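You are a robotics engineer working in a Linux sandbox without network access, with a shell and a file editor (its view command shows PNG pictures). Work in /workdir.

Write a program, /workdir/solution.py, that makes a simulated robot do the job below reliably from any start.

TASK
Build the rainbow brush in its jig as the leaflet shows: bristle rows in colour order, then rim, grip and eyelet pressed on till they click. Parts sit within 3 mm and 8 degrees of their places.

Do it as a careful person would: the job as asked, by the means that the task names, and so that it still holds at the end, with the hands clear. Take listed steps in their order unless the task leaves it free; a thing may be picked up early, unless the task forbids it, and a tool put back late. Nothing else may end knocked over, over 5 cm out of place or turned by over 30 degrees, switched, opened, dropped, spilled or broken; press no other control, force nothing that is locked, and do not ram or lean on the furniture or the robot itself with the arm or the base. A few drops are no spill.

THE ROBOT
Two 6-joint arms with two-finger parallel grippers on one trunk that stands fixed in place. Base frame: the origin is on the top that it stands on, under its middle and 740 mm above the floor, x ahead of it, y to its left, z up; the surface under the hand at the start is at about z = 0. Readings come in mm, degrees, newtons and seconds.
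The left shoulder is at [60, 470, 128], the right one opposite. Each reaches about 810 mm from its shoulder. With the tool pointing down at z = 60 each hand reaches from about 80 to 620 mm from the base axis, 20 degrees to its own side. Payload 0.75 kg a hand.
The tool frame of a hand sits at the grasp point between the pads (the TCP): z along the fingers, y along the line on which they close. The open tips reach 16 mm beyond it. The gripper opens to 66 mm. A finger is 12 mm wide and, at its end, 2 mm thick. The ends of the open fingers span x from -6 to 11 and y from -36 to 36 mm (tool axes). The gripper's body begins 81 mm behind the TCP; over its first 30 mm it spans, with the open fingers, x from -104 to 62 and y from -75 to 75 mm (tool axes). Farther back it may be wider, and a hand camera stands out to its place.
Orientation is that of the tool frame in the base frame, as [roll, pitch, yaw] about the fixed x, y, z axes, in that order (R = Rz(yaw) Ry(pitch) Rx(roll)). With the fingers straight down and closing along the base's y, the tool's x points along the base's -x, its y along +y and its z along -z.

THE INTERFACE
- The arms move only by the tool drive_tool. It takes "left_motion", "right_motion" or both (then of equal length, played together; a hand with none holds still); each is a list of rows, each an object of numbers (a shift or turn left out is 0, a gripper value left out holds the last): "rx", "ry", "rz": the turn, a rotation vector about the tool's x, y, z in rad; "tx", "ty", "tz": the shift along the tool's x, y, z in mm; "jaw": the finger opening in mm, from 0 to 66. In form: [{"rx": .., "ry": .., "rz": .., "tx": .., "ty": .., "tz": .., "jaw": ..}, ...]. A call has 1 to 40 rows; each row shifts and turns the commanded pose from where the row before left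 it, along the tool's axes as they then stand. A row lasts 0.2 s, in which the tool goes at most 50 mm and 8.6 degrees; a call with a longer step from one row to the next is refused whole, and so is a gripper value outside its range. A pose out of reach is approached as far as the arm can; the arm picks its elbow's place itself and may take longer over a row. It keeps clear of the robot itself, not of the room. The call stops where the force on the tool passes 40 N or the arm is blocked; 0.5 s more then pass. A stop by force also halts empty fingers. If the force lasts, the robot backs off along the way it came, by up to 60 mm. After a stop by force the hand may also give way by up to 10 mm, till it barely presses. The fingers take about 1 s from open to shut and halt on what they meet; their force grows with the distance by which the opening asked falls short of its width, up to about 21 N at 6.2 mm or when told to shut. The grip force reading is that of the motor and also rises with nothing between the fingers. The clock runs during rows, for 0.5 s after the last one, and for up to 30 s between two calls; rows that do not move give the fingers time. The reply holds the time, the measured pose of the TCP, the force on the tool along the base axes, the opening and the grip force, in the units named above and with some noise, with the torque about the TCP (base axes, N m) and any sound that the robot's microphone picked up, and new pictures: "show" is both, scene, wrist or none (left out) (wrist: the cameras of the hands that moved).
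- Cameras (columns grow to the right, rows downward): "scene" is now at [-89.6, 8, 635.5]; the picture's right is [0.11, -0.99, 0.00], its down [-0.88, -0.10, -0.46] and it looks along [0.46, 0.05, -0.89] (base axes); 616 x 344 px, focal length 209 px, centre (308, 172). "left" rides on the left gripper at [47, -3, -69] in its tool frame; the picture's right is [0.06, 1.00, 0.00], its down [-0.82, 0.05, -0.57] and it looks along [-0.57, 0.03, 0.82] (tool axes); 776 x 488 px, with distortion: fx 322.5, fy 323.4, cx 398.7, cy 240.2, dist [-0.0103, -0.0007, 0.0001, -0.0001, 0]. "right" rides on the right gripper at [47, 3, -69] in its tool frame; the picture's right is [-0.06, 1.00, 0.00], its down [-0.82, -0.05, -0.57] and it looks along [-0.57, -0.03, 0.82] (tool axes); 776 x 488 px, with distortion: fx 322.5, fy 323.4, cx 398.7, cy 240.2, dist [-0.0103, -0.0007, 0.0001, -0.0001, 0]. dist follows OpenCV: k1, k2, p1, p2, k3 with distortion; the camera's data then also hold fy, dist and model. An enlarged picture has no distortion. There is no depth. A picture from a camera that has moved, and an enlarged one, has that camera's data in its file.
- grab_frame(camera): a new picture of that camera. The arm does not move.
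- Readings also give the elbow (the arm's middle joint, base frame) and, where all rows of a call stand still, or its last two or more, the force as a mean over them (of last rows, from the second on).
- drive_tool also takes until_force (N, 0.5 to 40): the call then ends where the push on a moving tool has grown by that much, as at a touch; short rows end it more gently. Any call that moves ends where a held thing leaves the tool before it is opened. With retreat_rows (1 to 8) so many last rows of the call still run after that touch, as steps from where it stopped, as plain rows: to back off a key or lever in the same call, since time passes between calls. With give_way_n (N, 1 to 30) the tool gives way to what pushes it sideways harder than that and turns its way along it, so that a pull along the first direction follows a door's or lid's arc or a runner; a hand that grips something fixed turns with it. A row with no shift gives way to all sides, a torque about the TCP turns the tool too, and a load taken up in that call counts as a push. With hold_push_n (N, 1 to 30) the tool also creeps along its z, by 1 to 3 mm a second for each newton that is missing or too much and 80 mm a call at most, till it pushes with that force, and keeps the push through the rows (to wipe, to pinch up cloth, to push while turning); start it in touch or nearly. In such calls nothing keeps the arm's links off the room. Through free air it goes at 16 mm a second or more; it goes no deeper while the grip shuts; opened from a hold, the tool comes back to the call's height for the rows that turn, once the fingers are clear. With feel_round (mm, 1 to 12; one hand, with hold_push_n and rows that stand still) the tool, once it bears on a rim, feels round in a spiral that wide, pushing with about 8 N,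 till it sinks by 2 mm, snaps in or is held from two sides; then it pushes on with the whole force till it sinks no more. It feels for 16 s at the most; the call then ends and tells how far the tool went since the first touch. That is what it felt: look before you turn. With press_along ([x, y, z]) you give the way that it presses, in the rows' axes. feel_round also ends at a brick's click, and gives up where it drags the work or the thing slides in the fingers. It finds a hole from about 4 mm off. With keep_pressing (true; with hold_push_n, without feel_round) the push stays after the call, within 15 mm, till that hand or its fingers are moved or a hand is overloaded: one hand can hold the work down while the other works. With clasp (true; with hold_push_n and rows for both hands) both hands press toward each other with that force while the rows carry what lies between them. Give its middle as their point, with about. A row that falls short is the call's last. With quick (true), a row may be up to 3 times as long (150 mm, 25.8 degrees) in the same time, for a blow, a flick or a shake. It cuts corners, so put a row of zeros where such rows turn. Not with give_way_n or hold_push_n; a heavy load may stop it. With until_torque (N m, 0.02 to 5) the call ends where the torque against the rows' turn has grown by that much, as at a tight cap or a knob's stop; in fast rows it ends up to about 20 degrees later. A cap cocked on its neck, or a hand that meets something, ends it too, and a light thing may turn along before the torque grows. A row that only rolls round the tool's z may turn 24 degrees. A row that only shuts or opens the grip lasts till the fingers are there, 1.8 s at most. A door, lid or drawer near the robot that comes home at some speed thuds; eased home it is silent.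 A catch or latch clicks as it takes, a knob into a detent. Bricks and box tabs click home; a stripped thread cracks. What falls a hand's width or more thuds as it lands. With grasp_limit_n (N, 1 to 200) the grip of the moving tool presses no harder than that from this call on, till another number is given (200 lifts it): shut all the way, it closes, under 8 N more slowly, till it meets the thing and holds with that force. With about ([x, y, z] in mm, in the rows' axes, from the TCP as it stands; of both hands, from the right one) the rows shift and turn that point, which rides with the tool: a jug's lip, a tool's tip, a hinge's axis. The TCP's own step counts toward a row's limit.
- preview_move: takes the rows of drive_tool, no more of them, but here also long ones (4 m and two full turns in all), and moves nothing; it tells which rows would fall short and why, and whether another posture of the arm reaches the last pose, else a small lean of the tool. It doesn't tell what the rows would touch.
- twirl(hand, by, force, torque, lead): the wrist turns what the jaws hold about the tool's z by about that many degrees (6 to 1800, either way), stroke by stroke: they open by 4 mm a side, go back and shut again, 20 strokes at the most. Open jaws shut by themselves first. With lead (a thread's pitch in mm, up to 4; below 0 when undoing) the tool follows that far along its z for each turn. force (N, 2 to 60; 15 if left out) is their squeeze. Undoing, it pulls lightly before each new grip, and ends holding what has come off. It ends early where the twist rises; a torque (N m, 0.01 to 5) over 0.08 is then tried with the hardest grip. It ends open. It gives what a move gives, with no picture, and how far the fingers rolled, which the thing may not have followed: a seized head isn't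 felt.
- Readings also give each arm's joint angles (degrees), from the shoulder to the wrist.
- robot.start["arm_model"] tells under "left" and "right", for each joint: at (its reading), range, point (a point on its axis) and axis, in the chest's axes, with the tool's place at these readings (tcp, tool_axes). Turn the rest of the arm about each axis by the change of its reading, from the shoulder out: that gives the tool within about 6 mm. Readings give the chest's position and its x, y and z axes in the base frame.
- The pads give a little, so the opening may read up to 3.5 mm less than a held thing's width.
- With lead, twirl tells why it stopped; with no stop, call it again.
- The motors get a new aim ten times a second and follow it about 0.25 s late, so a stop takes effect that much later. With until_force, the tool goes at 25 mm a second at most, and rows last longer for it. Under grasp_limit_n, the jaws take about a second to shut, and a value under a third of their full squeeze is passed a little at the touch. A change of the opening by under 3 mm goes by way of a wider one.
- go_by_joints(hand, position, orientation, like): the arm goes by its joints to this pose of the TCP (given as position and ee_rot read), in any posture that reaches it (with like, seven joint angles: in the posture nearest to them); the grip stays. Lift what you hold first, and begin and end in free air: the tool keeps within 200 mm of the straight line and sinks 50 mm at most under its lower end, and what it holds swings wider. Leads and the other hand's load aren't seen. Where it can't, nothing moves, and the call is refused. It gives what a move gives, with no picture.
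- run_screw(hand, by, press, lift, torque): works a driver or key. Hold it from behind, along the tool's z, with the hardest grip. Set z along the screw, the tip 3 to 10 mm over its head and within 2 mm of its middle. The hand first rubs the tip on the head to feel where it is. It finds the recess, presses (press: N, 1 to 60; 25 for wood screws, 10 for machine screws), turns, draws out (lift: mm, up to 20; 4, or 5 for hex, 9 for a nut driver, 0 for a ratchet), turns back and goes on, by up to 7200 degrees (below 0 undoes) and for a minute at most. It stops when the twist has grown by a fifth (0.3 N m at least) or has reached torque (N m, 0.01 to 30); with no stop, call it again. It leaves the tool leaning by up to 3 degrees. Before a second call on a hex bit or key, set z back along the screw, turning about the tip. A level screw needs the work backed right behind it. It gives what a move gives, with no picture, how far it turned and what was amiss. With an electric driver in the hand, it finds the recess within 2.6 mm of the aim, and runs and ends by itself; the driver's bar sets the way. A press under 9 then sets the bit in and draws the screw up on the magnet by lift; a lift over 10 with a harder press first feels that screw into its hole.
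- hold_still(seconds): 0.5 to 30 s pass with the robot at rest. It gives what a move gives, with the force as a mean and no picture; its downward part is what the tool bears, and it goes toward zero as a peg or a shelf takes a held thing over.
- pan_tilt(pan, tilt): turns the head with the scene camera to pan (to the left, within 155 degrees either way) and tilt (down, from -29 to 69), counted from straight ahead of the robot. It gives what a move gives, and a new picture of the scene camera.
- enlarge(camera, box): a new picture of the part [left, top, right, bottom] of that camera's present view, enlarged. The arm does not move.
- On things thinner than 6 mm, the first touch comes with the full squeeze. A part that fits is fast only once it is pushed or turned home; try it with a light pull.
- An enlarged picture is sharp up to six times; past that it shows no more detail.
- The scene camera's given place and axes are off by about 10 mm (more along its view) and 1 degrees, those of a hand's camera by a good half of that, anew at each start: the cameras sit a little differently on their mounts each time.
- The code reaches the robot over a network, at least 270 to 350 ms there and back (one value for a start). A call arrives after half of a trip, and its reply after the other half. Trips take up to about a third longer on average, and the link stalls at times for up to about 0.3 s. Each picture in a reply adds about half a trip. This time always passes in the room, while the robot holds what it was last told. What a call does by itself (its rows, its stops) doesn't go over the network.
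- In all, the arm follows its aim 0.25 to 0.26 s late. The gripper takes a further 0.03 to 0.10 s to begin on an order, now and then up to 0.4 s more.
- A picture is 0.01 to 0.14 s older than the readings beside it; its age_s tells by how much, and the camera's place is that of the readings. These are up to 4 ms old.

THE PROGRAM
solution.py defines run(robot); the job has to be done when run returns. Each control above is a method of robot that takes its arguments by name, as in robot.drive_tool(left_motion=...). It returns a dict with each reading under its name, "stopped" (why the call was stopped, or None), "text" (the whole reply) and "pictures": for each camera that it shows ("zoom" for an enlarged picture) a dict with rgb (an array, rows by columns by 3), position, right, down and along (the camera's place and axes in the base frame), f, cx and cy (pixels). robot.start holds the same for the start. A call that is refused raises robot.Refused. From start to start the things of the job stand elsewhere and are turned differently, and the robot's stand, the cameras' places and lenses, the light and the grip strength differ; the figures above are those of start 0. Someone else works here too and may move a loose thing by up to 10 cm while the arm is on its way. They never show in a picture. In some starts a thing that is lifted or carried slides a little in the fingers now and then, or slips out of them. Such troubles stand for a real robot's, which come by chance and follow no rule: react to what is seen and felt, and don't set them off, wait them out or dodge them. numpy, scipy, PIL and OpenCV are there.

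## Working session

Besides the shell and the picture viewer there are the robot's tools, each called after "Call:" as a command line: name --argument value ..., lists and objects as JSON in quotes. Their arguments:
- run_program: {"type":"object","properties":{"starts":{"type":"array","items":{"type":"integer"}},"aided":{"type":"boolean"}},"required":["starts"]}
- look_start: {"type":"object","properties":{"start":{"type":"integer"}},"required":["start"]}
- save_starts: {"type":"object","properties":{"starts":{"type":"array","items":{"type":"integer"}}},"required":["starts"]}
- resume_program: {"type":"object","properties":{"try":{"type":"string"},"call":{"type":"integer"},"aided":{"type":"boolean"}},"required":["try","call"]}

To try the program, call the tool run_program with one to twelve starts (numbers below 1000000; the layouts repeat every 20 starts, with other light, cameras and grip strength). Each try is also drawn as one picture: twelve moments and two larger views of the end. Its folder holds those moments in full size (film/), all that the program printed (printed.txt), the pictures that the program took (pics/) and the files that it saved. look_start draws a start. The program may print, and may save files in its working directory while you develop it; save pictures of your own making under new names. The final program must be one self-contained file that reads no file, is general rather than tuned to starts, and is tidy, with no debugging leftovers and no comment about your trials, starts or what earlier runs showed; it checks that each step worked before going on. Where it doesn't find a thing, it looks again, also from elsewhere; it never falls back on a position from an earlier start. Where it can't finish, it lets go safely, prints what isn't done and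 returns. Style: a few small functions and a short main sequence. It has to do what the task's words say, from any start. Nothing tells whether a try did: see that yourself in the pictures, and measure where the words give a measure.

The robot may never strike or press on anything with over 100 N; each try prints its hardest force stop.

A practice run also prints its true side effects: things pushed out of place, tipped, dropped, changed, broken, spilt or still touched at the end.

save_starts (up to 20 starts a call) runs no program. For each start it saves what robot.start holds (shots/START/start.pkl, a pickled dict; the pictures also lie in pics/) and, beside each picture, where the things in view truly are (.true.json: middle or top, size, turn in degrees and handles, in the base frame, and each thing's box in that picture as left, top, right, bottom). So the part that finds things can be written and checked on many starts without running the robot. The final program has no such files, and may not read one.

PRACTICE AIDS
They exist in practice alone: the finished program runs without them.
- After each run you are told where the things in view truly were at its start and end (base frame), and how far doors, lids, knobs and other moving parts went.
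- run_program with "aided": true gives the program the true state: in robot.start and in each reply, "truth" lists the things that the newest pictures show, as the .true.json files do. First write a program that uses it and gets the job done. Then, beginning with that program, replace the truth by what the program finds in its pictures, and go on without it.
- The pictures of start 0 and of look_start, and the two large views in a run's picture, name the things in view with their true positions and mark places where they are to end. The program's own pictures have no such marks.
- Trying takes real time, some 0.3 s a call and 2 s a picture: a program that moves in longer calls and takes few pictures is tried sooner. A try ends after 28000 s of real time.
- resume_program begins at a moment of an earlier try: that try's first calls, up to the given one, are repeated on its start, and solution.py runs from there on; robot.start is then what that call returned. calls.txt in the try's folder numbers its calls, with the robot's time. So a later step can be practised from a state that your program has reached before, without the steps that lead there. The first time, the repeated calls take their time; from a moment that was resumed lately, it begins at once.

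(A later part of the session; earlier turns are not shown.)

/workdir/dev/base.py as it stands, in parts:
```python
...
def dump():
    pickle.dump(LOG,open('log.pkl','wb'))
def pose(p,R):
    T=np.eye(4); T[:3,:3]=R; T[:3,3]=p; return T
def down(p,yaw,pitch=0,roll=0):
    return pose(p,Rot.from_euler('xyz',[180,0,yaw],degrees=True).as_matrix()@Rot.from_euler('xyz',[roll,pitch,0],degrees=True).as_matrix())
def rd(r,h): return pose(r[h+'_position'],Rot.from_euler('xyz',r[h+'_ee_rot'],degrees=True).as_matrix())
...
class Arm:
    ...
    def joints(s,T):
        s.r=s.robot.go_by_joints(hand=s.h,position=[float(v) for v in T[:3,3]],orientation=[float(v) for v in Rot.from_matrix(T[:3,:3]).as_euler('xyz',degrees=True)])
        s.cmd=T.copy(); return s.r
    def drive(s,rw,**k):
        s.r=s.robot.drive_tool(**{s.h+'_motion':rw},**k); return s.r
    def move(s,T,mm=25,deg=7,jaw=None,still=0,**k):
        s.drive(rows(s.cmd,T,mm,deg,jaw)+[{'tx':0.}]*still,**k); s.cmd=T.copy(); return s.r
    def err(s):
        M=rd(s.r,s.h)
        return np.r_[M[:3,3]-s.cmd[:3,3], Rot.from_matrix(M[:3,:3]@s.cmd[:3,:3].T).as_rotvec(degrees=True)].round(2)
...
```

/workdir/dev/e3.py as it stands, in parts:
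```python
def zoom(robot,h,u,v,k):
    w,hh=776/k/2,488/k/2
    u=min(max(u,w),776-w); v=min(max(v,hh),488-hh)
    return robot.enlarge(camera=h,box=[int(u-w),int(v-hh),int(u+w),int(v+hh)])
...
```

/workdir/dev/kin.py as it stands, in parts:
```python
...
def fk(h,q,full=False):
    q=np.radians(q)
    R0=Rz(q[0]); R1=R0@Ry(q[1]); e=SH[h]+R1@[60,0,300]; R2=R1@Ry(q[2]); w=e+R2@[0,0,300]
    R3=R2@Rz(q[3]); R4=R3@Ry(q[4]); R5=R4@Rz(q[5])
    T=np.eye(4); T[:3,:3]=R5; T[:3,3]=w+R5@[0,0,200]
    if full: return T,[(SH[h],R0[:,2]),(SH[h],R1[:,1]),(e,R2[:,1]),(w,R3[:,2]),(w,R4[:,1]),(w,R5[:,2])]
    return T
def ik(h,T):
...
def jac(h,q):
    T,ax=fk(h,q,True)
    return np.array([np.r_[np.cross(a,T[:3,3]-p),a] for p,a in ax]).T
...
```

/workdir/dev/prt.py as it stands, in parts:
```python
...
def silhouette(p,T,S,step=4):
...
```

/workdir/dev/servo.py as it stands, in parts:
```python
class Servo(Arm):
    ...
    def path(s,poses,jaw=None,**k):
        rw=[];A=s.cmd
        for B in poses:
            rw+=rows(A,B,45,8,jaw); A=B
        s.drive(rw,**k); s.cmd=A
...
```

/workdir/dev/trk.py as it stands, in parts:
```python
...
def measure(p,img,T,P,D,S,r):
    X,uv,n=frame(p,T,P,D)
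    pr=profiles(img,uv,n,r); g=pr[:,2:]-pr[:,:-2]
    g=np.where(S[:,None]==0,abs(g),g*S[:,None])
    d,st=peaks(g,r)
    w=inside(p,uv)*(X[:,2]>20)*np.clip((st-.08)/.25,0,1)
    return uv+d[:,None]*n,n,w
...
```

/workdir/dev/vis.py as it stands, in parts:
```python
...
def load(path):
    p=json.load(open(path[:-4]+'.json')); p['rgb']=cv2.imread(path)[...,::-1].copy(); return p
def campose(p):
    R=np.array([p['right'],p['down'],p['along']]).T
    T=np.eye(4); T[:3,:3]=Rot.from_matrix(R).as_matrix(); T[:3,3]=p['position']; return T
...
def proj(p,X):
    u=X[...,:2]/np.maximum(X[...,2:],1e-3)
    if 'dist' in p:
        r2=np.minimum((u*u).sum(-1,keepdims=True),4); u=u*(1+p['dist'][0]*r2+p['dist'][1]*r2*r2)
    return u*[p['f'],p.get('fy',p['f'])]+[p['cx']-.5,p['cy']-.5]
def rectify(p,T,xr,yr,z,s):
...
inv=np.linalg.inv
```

View /workdir/v/a.png

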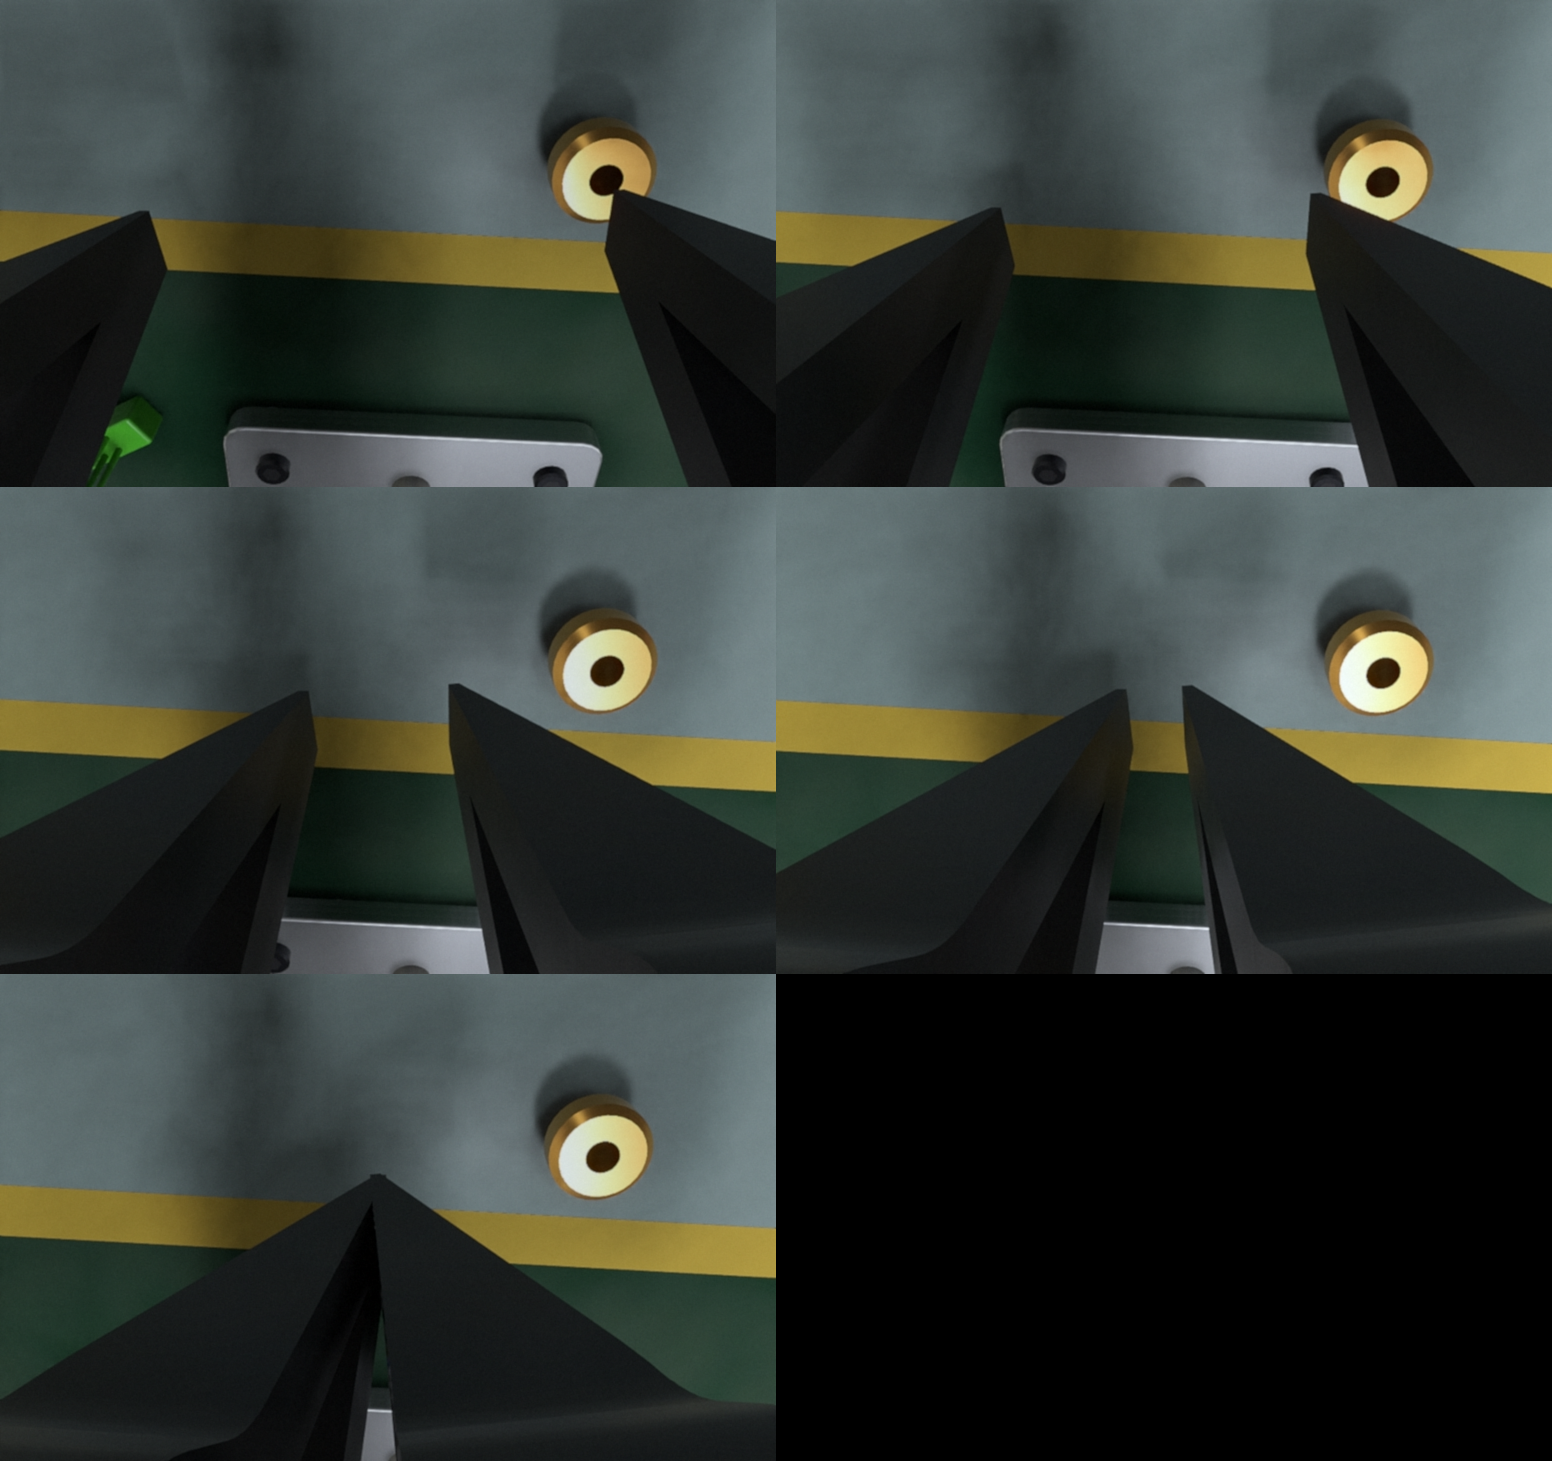

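View /workdir/v/b.png

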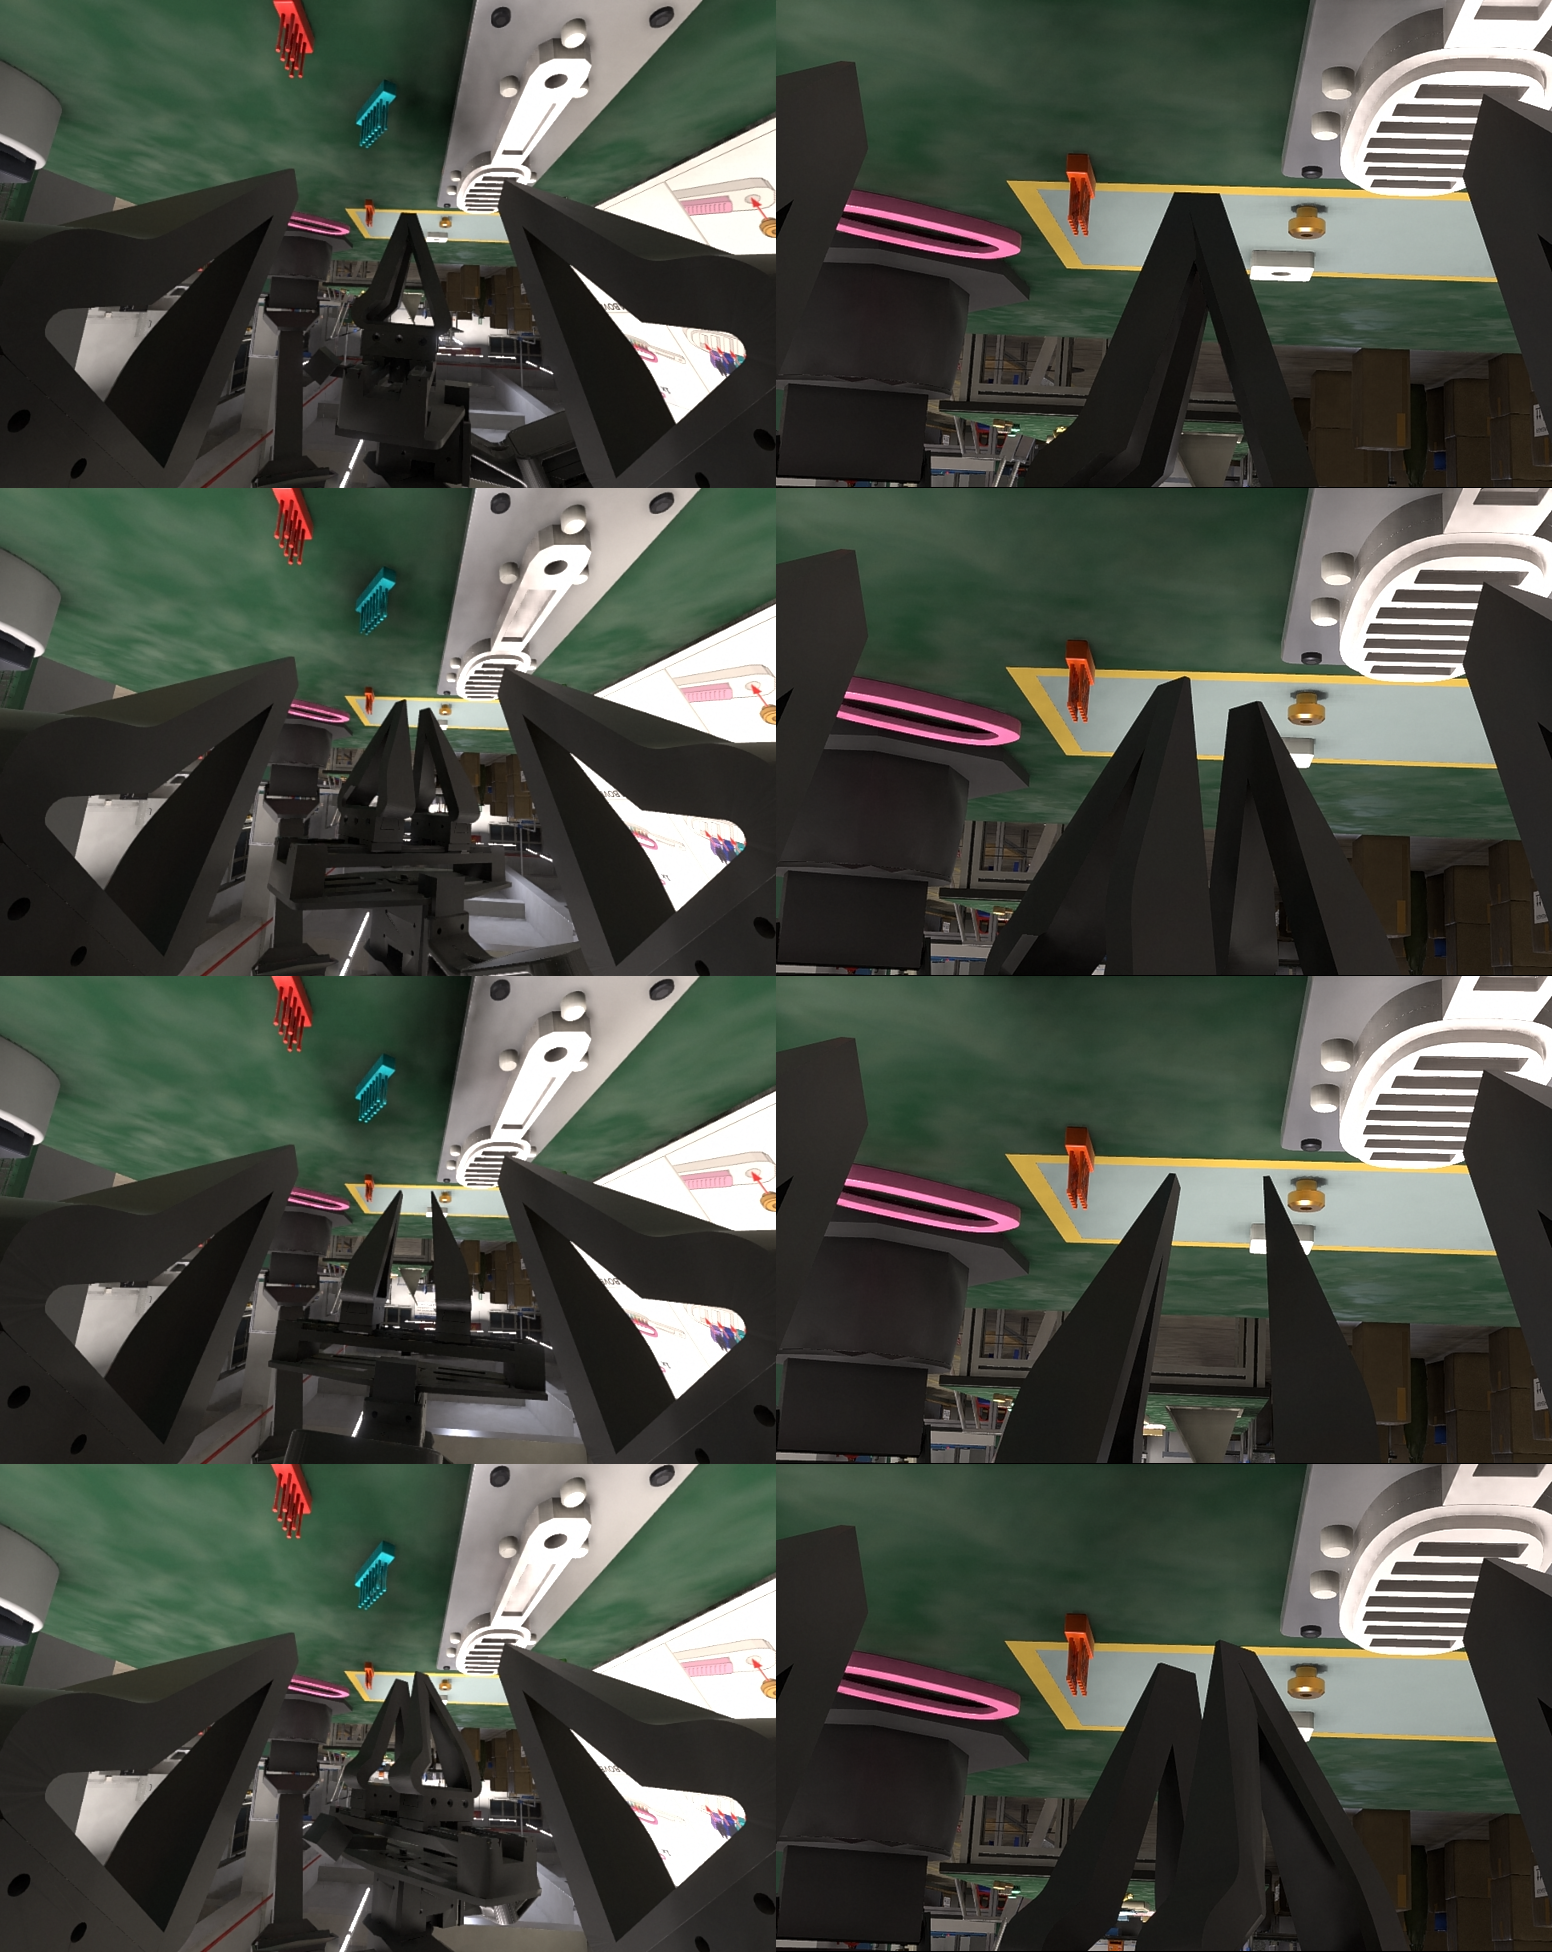

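```bash
cd /workdir; cat > dev/cal3.py <<'E'
import sys,glob,pickle; sys.path.insert(0,'dev')
from prt import *; from base import pose,rd
from scipy.optimize import least_squares
np.set_printoptions(suppress=True,linewidth=200,precision=2)
L=pickle.load(open('runs/008_start0/log.pkl','rb')); r=L[0][2]
M0=inv(rd(r,'right'))@campose(r['pictures']['right']); print(M0, inv(rd(r,'left'))@campose(r['pictures']['left']))
fs=sorted(glob.glob('runs/008_start0/pics/*zoom.png'))[:5]; op=[66,44.1,20.1,8.1,0]
ps=[load(f) for f in fs]
# hand-read corners: outer-far, inner-far, inner-near for left and right finger
px=[[(143,211),(149,211),(167,268),(628,191),(620,190),(605,249)],
    [(994-776,208),(1001-776,208),(1014-776,265),(1321-776,194),(1311-776,193),(1306-776,253)],
    [(299,691-488),(309,691-488),(316,750-488),(459,684-488),(449,684-488),(449,745-488)],
    [(1116-776,689-488),(1126-776,689-488),(1133-776,748-488),(1193-776,686-488),(1183-776,686-488),(1185-776,745-488)]]
def tw(x): return pose(x[:3],Rot.from_rotvec(x[3:6],degrees=True).as_matrix())
def f(x):
    T=inv(M0@tw(x[:6])); out=[]
    for p,o,u in zip(ps,op,px):
        g=o/2+x[6]; P=[(-x[7],s*(g+t),z) if k<2 else (x[7],s*g,z) for s in(-1,1) for k,(t,z) in enumerate([(x[8],16),(0,16),(0,16)])]
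        out.append((proj(p,xf(T,np.array(P)))-u).ravel())
    return np.r_[np.concatenate(out),x[3:6]*1]
s=least_squares(f,[0]*7+[6,2]); print(s.x,s.fun)
E
python3 dev/cal3.py; python3 - <<'E'
import cv2,numpy as np,glob
fs=sorted(glob.glob('/workdir/runs/008_start0/pics/*zoom.png'))
a=cv2.imread(fs[0]); b=cv2.imread(fs[7]); c=cv2.imread(fs[5]); d=cv2.imread(fs[4])
g=lambda im:(255*(im/255.)**.5).astype(np.uint8)
t=[cv2.resize(g(x),(400,400),interpolation=cv2.INTER_CUBIC) for x in (a[190:290,100:200],a[175:275,570:670],b[180:330,370:520],c[180:330,345:495],d[185:285,330:430])]
cv2.imwrite('/workdir/v/a.png',np.vstack([np.hstack(t[:3]),np.hstack(t[3:]+[t[0]*0])]))
E
```

```text
[[ -0.06  -0.82  -0.57  46.3 ]
 [  1.    -0.05  -0.03   2.67]
 [ -0.    -0.58   0.82 -68.31]
 [  0.     0.     0.     1.  ]] [[  0.06  -0.82  -0.57  46.63]
 [  1.     0.05   0.04  -2.9 ]
 [ -0.    -0.57   0.82 -68.68]
 [  0.     0.     0.     1.  ]]
[ 5.61 -2.5   2.86  0.25 -0.93 -0.62 -0.09 -4.89  1.31] [-2.63 -0.41  0.32 -0.8   0.96 -0.73 -2.56 -1.51 -4.19 -0.09  2.44  1.14 -2.43 -0.68 -0.37 -1.08  1.03 -0.5   0.35 -1.03  0.84  0.38  2.23  0.07  0.02  0.69 -0.81  0.29  1.84 -0.57 -0.3   0.74  0.31
  1.15  1.8  -0.75  1.15  0.85  0.38  0.45  0.61 -0.12 -1.2   0.61 -0.53  1.01  1.45  0.82  0.25 -0.93 -0.62]
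```

View /workdir/v/a.png

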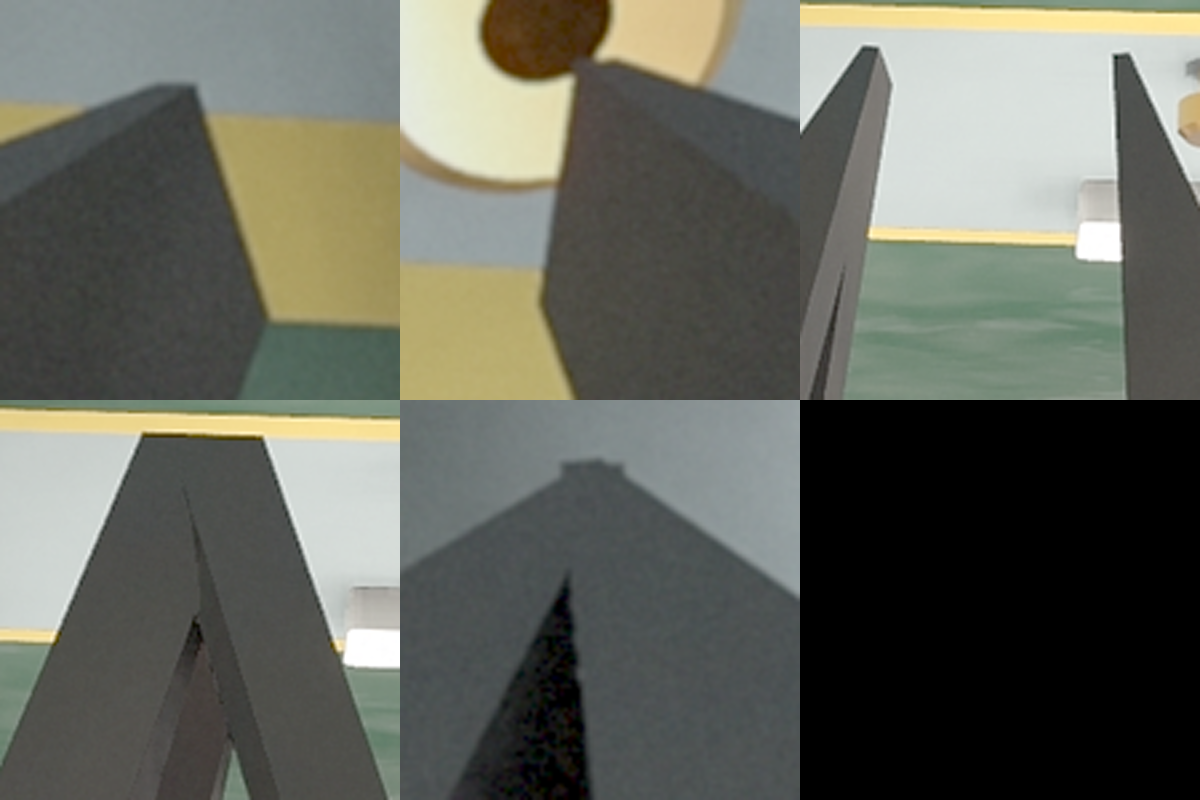

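```bash
cd /workdir; cat > dev/an5.py <<'E'
import sys,glob,pickle; sys.path.insert(0,'dev')
from kin import *; from base import pose,rd
np.set_printoptions(suppress=True,linewidth=200,precision=3)
def samples(f):
    L=pickle.load(open(f,'rb')); C={}
    for n,k,r in L:
        hs=[]
        if n=='go_by_joints': C[k['hand']]=pose(k['position'],Rot.from_euler('xyz',k['orientation'],degrees=True).as_matrix()); hs=[k['hand']]
        if n=='drive_tool':
            for h in ('left','right'):
                if h+'_motion' in k and h in C:
                    for w in k[h+'_motion']: C[h]=C[h]@pose([round(w.get(a,0),1) for a in('tx','ty','tz')],Rot.from_rotvec([w.get(a,0) for a in('rx','ry','rz')]).as_matrix())
                    hs.append(h)
        for h in hs:
            q=ik(h,rd(r,h)); e=q-ik(h,C[h])
            if np.all(abs(e)<2.5): yield h,q,e,jac(h,q).T@np.r_[np.array(r[h+'_force'])/1000,r[h+'_wrist_torque']]
D=[s for f in glob.glob('runs/00[5-9]*/log.pkl') for s in samples(f)]
q=np.radians([d[1] for d in D]); e=np.array([d[2] for d in D]); t=np.array([d[3] for d in D]); print(len(D))
re=60*np.cos(q[:,1])+300*np.sin(q[:,1]); rw=300*np.sin(q[:,1]+q[:,2]); rt=np.array([200*fk(d[0],d[1])[:2,2]@[np.cos(a[0]),np.sin(a[0])] for d,a in zip(D,q)])
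for j,cols in enumerate([[],[re/300,rw/300,rt/200],[rw/300,rt/200],[],[rt/200],[]]):
    A=np.c_[tuple(cols+[t[:,j],np.ones(len(D))])]; x=np.linalg.lstsq(A,e[:,j],rcond=None)[0]; print(j,x,(A@x-e[:,j]).std(),e[:,j].std(),np.percentile(t[:,j],[3,97]))
E
python3 dev/an5.py
cat > dev/cal3.py <<'E'
import sys,glob,pickle; sys.path.insert(0,'dev')
from prt import *; from base import pose,rd
from scipy.optimize import least_squares
np.set_printoptions(suppress=True,linewidth=200,precision=2)
L=pickle.load(open('runs/008_start0/log.pkl','rb')); r=L[0][2]
M0=inv(rd(r,'right'))@campose(r['pictures']['right'])
fs=sorted(glob.glob('runs/008_start0/pics/*zoom.png'))[:4]; op=[66,44.1,20.1,8.1]
ps=[load(f) for f in fs]
def tw(x): return pose(x[:3],Rot.from_rotvec(x[3:6],degrees=True).as_matrix())
def fingers(m,o):
    g=o/2+m[0]; D=30
    return [np.array([(sx*(m[1]+d*(m[3] if sx>0 else m[4])),s*(g+d*(m[5],m[6])[k]+k*m[2]),16-d) for d in(0,D) for sx in(1,-1) for k in(0,1)]) for s in(1,-1)]
x=np.r_[5.6,-2.5,2.9,0,0,0, 0,4.9,1.4,.4,.36,.085,.4]
for it,r in enumerate((14,10,6,4,3,3)):
    T=inv(M0@tw(x[:6])); obs=[]
    for p,o in zip(ps,op):
        I,F,P,D=silhouette(p,T,fingers(x[6:],o),3); k=P[:,2]>-8; I,F,P,D=I[k],F[k],P[k],D[k]
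        img=np.sqrt(cv2.GaussianBlur(p['rgb'].astype(np.float32).mean(2),(0,0),.8)+5)
        uv,n,w=measure(p,img,T,P,D,np.ones(len(P)),r); obs.append((I,F,uv,n,w))
    def f(x):
        T=inv(M0@tw(x[:6])); out=[]
        for p,o,(I,F,uv,n,w) in zip(ps,op,obs):
            V=np.vstack(fingers(x[6:],o)); P=V[I[:,0]]*(1-F)+V[I[:,1]]*F
            out.append(w*((proj(p,xf(T,P))-uv)*n).sum(1))
        return np.r_[np.concatenate(out),x[3:6]*3]
    s=least_squares(f,x,loss='cauchy',f_scale=r/4); x=s.x; print(x,np.median(abs(s.fun)),len(s.fun))
E
python3 dev/cal3.py
```

```text
333
0 [ 0.25  -0.006] 0.20625489303244626 0.2154402756633455 [-0.464  0.473]
1 [ 0.753 -0.198 -0.863  0.305  0.782] 0.4299972135427452 0.49019704547279436 [-0.935  1.241]
2 [ 0.403 -0.57   0.291  0.15 ] 0.2563364522838778 0.4113186156263303 [-1.79   2.025]
3 [0.105 0.019] 0.10491732950362723 0.10564172301771432 [-0.237  0.225]
4 [ 0.959 -0.007 -0.003] 0.22295906508194802 0.22613976087314178 [-1.178  1.267]
5 [3.687 0.008] 0.16644698637954855 0.23257793903072968 [-0.079  0.071]
[ 6.61 -2.5   2.2   0.32 -1.35 -0.44 -0.06  4.59  2.57  0.28  0.39  0.11  0.57] 0.6587888439999394 1057
[ 5.33 -3.19  2.52 -0.14 -0.61 -0.63 -0.14  4.95  0.26  0.1   0.4   0.12  0.92] 0.41966796383323557 1155
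[ 4.93 -2.96  2.41  0.01 -0.39 -0.54 -0.13  4.94  1.78  0.25  0.36  0.1   0.25] 0.21246076129549327 1285
[ 4.77 -2.86  2.4   0.05 -0.3  -0.53 -0.13  4.97  1.61  0.22  0.34  0.09  0.39] 0.13059259662529232 993
[ 4.6  -2.85  2.39  0.06 -0.21 -0.52 -0.13  4.98  1.57  0.2   0.34  0.09  0.44] 0.11407056328538873 1055
[ 4.58 -2.84  2.4   0.06 -0.2  -0.52 -0.13  4.98  1.56  0.2   0.34  0.09  0.45] 0.10847750036213219 1082
```

```bash
cd /workdir; cat >> dev/base.py <<'E'
def through(C,Ts):
    out=[]
    for G in Ts:
        S=np.linalg.inv(C)@G; t=S[:3,3].round(1); w=Rot.from_matrix(S[:3,:3]).as_rotvec().round(4); C=C@pose(t,Rot.from_rotvec(w).as_matrix())
        out.append(dict(zip(('rx','ry','rz','tx','ty','tz'),map(float,[*w,*t]))))
    return out,C
E
cat > dev/e4.py <<'E'
B=np.array([.33,.7,.58,.25,.25,.3])
def dither(a,T,n,hold,hi,lo):
    q=ik(a.h,T); Ts=[]
    for i,A in enumerate(np.linspace(hi,lo,n)): Ts+=[fk(a.h,q+B*A*(-1)**i*[1,1,-1,1,1,1])]*hold
    rw,a.cmd=through(a.cmd,Ts+[T]); a.drive(rw); a.cmd=T.copy()
def main(robot):
    a=Arm(robot,'right'); rng=np.random.default_rng(0)
    T=down([370,-140,90],-90); a.joints(T)
    for n,hold,hi,lo in ((12,1,2,.5),(24,1,2,.5),(12,2,1.6,.4),(18,2,1.6,.4),(12,3,1.4,.4)):
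        E=[]
        for i in range(6):
            U=T.copy(); U[:3,3]+=rng.normal(0,12,3); a.move(U); a.move(T); dither(a,T,n,hold,hi,lo)
            E.append(np.r_[a.err(),ik('right',rd(a.r,'right'))-ik('right',T)])
        print(n,hold,hi,lo,np.mean(E,0).round(2),np.std(E,0).round(2))
    S=[]
    for r in (220,300,380,460,530,580):
        for z,p in ((70,0),(160,0),(90,30),(90,-25)):
            T=down([60+r*np.cos(.9),-470+r*np.sin(.9),z],np.degrees(.9)+180,p)
            q=ik('right',T)
            if not np.all(np.isfinite(q)) or q[4]>120 or q[2]>150: continue
            a.joints(T); dither(a,T,18,2,1.6,.4); e=ik('right',rd(a.r,'right'))-q; S.append((q,e)); print(r,z,p,q.round(0),e.round(2),a.err())
    pickle.dump(S,open('sag.pkl','wb'))
E
cat dev/base.py dev/kin.py dev/e4.py > solution.py
```

```text
(no output)
```

Call:
run_program --starts '[0]' --aided true

```text
start 0: the program ran to its end; ended at 457 s after 131 calls; force stops 0; side effects: none; picture: runs/009_start0/film.png
truly, at the start (base frame, mm): red bristle row middle [241.0, 36.0, 14.0], turned 180.0 degrees; orange bristle row middle [238.0, -242.0, 14.0], turned 178.0 degrees; yellow bristle row middle [276.0, 296.0, 14.0], turned 49.0 degrees; green bristle row middle [453.0, -212.0, 14.0], turned -57.0 degrees; teal bristle row middle [271.0, -27.0, 14.0], turned 146.0 degrees; blue bristle row middle [484.0, -405.0, 14.0], turned 165.0 degrees; purple bristle row middle [336.0, 206.0, 14.0], turned -51.0 degrees; brush rim middle [134.0, -335.0, 5.0], turned 134.0 degrees; handle grip middle [493.0, 150.0, 6.0], turned -155.0 degrees; hanging eyelet middle [341.0, -295.0, 7.0], turned 63.0 degrees; brush body middle [370.0, -86.0, 16.0], turned -90.0 degrees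; leaflet middle [616.0, -133.0, 133.0], turned -96.0 degrees; eyelet stand middle [335.0, -400.0, 5.0], turned -90.0 degrees
truly, at the end (base frame, mm): red bristle row middle [241.0, 36.0, 14.0], turned 180.0 degrees; orange bristle row middle [238.0, -242.0, 14.0], turned 178.0 degrees; yellow bristle row middle [276.0, 296.0, 14.0], turned 49.0 degrees; green bristle row middle [453.0, -212.0, 14.0], turned -57.0 degrees; teal bristle row middle [271.0, -27.0, 14.0], turned 146.0 degrees; blue bristle row middle [484.0, -405.0, 14.0], turned 165.0 degrees; purple bristle row middle [336.0, 206.0, 14.0], turned -51.0 degrees; brush rim middle [134.0, -335.0, 5.0], turned 134.0 degrees; handle grip middle [493.0, 150.0, 6.0], turned -155.0 degrees; brush body middle [370.0, -86.0, 16.0], turned -90.0 degrees; leaflet middle [616.0, -133.0, 133.0], turned -96.0 degrees; eyelet stand middle [335.0, -400.0, 5.0], turned -90.0 degrees
 0.4 [ -2.1   -3.25 -11.55  -1.23   1.05   0.06  -0.05   1.07   0.63  -0.09  -0.09  -0.08] [0.47 0.36 0.4  0.11 0.08 0.14 0.04 0.07 0.12 0.1  0.09 0.15]
220 70 0 [ 52. -17. 140.   0.  57.  -0.] [-0.06  0.27  0.49  0.12 -0.07 -0.26] [-2.05 -2.43 -3.2  -0.49  0.51  0.13]
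220 160 0 [ 52. -25. 128.   0.  77.  -0.] [-0.06  0.24  0.59  0.2   0.07 -0.03] [-2.15 -1.93 -3.9  -0.58  0.72 -0.07]
220 90 30 [ 52.   2. 121.   0.  87.  -0.] [ 0.11  0.51  0.52 -0.06 -0.12  0.07] [-2.05 -2.23 -3.5  -0.76  0.49  0.08]
300 70 0 [ 52.  -3. 125.   0.  58.  -0.] [-0.01  0.75  0.43 -0.   -0.18 -0.04] [-1.78 -2.3  -5.8  -0.78  0.62  0.03]
300 160 0 [ 52. -10. 114.   0.  76.  -0.] [ 0.08  0.75  0.47 -0.1  -0.02  0.17] [-1.18 -1.4  -6.3  -1.    0.67 -0.07]
300 90 30 [ 52.  15. 103.   0.  92.  -0.] [-0.03  0.88  0.39  0.07 -0.27 -0.05] [-1.28 -1.5  -6.2  -0.73  0.69 -0.02]
300 90 -25 [ 52. -18. 141.   0.  33.  -0.] [-0.02  0.38  0.61 -0.    0.11  0.23] [-2.58 -3.4  -5.7  -0.8   0.76 -0.22]
380 70 0 [ 52.  11. 107.   0.  62.  -0.] [-0.01  0.95  0.47 -0.    0.08 -0.04] [-2.51 -3.26 -8.4  -1.18  0.93  0.03]
380 160 0 [52.  5. 97.  0. 78. -0.] [-0.06  0.9   0.62 -0.1   0.18  0.12] [-1.31 -2.86 -9.1  -1.39  0.98 -0.16]
380 90 30 [ 52.  29.  81.   0. 101.  -0.] [ 0.01  1.22  0.49  0.04 -0.11  0.08] [-2.01 -2.16 -9.8  -1.25  1.   -0.07]
380 90 -25 [ 52.  -3. 126.   0.  33.  -0.] [-0.05  0.67  0.61  0.43 -0.09 -0.44] [-2.81 -2.76 -7.9  -0.83  0.89  0.12]
460 70 0 [52. 25. 86.  0. 69. -0.] [-0.04  1.15  0.54  0.11 -0.09  0.09] [ -2.44  -3.03 -11.8   -1.19   1.07  -0.17]
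460 160 0 [52. 21. 75.  0. 85. -0.] [ 0.05  1.18  0.7  -0.1   0.13  0.02] [ -1.74  -2.13 -13.    -1.63   1.16   0.04]
460 90 30 [ 52.  47.  47.   0. 115.  -0.] [0.04 1.26 0.42 0.06 0.02 0.12] [ -1.94  -1.63 -11.5   -1.33   1.06  -0.07]
460 90 -25 [ 52.  10. 108.   0.  37.  -0.] [-0.08  0.9   0.53  0.41  0.07 -0.43] [ -2.64  -2.93 -10.5   -1.06   1.07   0.12]
530 70 0 [52. 39. 62.  0. 80. -0.] [-0.03  1.13  0.73 -0.   -0.37 -0.16] [ -1.85  -2.76 -14.2   -1.18   0.93   0.13]
530 160 0 [52. 38. 46.  0. 96. -0.] [0.   1.57 0.53 0.   0.3  0.07] [ -1.25  -1.56 -17.2   -1.88   1.49  -0.07]
530 90 -25 [52. 22. 90.  0. 43. -0.] [ 0.03  1.23  0.41  0.    0.17 -0.01] [ -2.45  -2.66 -14.1   -1.41   1.12   0.03]
580 70 0 [52. 55. 31.  0. 94.  0.] [0.05 1.76 0.11 0.01 0.53 0.21] [ -3.03  -3.03 -18.3   -1.88   1.49  -0.17]
580 90 -25 [52. 31. 75.  0. 49. -0.] [-0.01  1.22  0.65  0.02  0.12 -0.06] [ -2.73  -3.53 -16.7   -1.57   1.24   0.03]
```

```bash
cd /workdir; head -6 runs/009_start0/printed.txt; python3 - <<'E'
import sys,pickle; sys.path.insert(0,'dev')
from kin import *
np.set_printoptions(suppress=True,linewidth=200,precision=3)
S=pickle.load(open('runs/009_start0/sag.pkl','rb')); q=np.radians([s[0] for s in S]); e=np.array([s[1] for s in S])
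A=np.c_[(60*np.cos(q[:,1])+300*np.sin(q[:,1]))/300,np.sin(q[:,1]+q[:,2]),np.sin(q[:,1]+q[:,2]+q[:,4]),np.ones(len(q))]
for j,c in ((1,[0,1,2]),(1,[0,1,2,3]),(2,[1,2]),(2,[1,2,3]),(4,[2])):
    x=np.linalg.lstsq(A[:,c],e[:,j],rcond=None)[0]; print(j,c,x,(A[:,c]@x-e[:,j]).round(2))
E
```

```text
12 1 2 0.5 [ -2.8   -2.58 -11.98  -1.25   1.18  -0.05   0.03   1.17   0.57   0.01  -0.02   0.07] [0.65 0.36 0.69 0.1  0.07 0.05 0.05 0.11 0.07 0.08 0.1  0.07]
24 1 2 0.5 [ -2.95  -2.73 -11.9   -1.2    1.22  -0.03   0.01   1.12   0.64   0.07  -0.05   0.01] [0.33 0.42 0.51 0.17 0.07 0.07 0.04 0.06 0.08 0.12 0.18 0.05]
12 2 1.6 0.4 [ -2.7   -2.8  -12.02  -1.23   1.1   -0.03   0.02   1.11   0.67  -0.04  -0.13   0.07] [0.37 0.65 0.52 0.16 0.   0.09 0.06 0.04 0.09 0.12 0.08 0.05]
18 2 1.6 0.4 [ -2.43  -3.12 -11.67  -1.35   1.03   0.11   0.03   1.1    0.61  -0.18  -0.02  -0.01] [0.27 0.68 0.44 0.13 0.07 0.1  0.04 0.06 0.03 0.08 0.17 0.14]
12 3 1.4 0.4 [ -2.1   -3.25 -11.55  -1.23   1.05   0.06  -0.05   1.07   0.63  -0.09  -0.09  -0.08] [0.47 0.36 0.4  0.11 0.08 0.14 0.04 0.07 0.12 0.1  0.09 0.15]
220 70 0 [ 52. -17. 140.   0.  57.  -0.] [-0.06  0.27  0.49  0.12 -0.07 -0.26] [-2.05 -2.43 -3.2  -0.49  0.51  0.13]
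1 [0, 1, 2] [1.077 0.56  0.181] [ 0.08  0.04  0.12 -0.11 -0.17  0.01  0.03 -0.05 -0.05 -0.07  0.03  0.02 -0.04  0.14  0.07  0.26 -0.18 -0.03 -0.2   0.14]
1 [0, 1, 2, 3] [ 1.036  1.011  0.183 -0.402] [ 0.06  0.09  0.08 -0.14 -0.14 -0.02  0.01 -0.07 -0.02 -0.08  0.    0.01 -0.02  0.15  0.05  0.27 -0.17 -0.04 -0.19  0.14]
2 [1, 2] [0.554 0.131] [-0.03 -0.05 -0.12  0.03  0.06  0.03 -0.08  0.02 -0.08 -0.04 -0.09 -0.02 -0.15  0.07  0.01 -0.19  0.02  0.16  0.45 -0.07]
2 [1, 2, 3] [0.104 0.119 0.418] [ 0.01 -0.07 -0.07  0.07  0.04  0.06 -0.05  0.04 -0.1  -0.04 -0.06 -0.02 -0.18  0.05  0.03 -0.21 -0.01  0.16  0.42 -0.09]
4 [2] [0.215] [ 0.07 -0.07  0.02  0.18  0.02  0.17 -0.02 -0.08 -0.18  0.01  0.18  0.09 -0.13 -0.13  0.02  0.37 -0.3  -0.07 -0.53 -0.03]
```

```bash
cd /workdir; python3 - <<'E'
import sys,pickle; sys.path.insert(0,'dev')
from trk import *
m,V=pickle.load(open('dev/cal1.pkl','rb')); print({k:round(float(v),2) for k,v in m.items()})
for i,(f,T) in enumerate(V): print(i,f,inv(T)[:3,3].round(0))
E
```

```text
{'hx': 54.0, 'pitch': 14.0, 'sw': 9.79, 'l0': 29.76, 'l1': 37.8, 'l2': 42.81, 'l3': 44.8, 'a1': 55.89, 'b1': 24.3, 'n1': 3.0, 'a2': 62.02, 'b2': 29.04, 'n2': 2.99, 'zh': 19.99, 'hw': 12.86, 'px': -52.99, 'pl': 60.9, 'pw': 15.88, 'ex': -101.0, 'er': 5.3, 'PL': 139.87, 'PW': 45.85, 'zp': 7.91, 'ox': -0.09, 'oy': 0.12, 'sx': 126.0, 'sy': 33.0, 'sr': 4.0, 'zs': 11.0}
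0 runs/007_start0/pics/214_zoom.png [136.  -7. 142.]
1 runs/007_start0/pics/217_zoom.png [112. -68. 138.]
2 runs/007_start0/pics/221_zoom.png [ 48. -92. 139.]
3 runs/007_start0/pics/224_zoom.png [-14. -63. 139.]
4 runs/007_start0/pics/227_zoom.png [-39.   2. 140.]
5 runs/007_start0/pics/231_zoom.png [-168.    1.  137.]
6 runs/007_start0/pics/234_zoom.png [-148.  -67.  129.]
7 runs/007_start0/pics/237_zoom.png [-83. -89. 139.]
8 runs/007_start0/pics/241_zoom.png [-19. -67. 138.]
9 runs/007_start0/pics/244_zoom.png [  8.  -5. 135.]
10 runs/005_start0/pics/065_zoom.png [100.  -6. 117.]
11 runs/005_start0/pics/068_zoom.png [102.  -7. 158.]
12 runs/005_start0/pics/070_zoom.png [ 61.  -6. 146.]
13 runs/005_start0/pics/073_zoom.png [-17.  -9. 143.]
14 runs/005_start0/pics/075_zoom.png [ -0.  -8. 109.]
15 runs/005_start0/pics/078_zoom.png [ 28.  -8. 225.]
16 runs/005_start0/pics/080_zoom.png [ 28. -14. 222.]
17 runs/005_start0/pics/083_zoom.png [ 43.  37. 142.]
18 runs/005_start0/pics/086_zoom.png [ 82.  31. 116.]
19 runs/005_start0/pics/088_zoom.png [ 64. -70. 130.]
20 runs/005_start0/pics/091_zoom.png [ 17. -75. 143.]
21 runs/005_start0/pics/093_zoom.png [ 18.  -2. 112.]
22 runs/005_start0/pics/096_zoom.png [ -6. -95. 115.]
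```

```bash
cd /workdir; python3 - <<'E'
import sys,pickle; sys.path.insert(0,'dev')
from trk import *
m,V=pickle.load(open('dev/cal1.pkl','rb'))
out=[]
for i in (7,9):
    f,T=V[i]; p=load(f); out.append(rectify(p,T,(-140,30),(-48,48),20,5.5))
cv2.imwrite('v/a.png',np.vstack(out))
E
```

```text
(no output)
```

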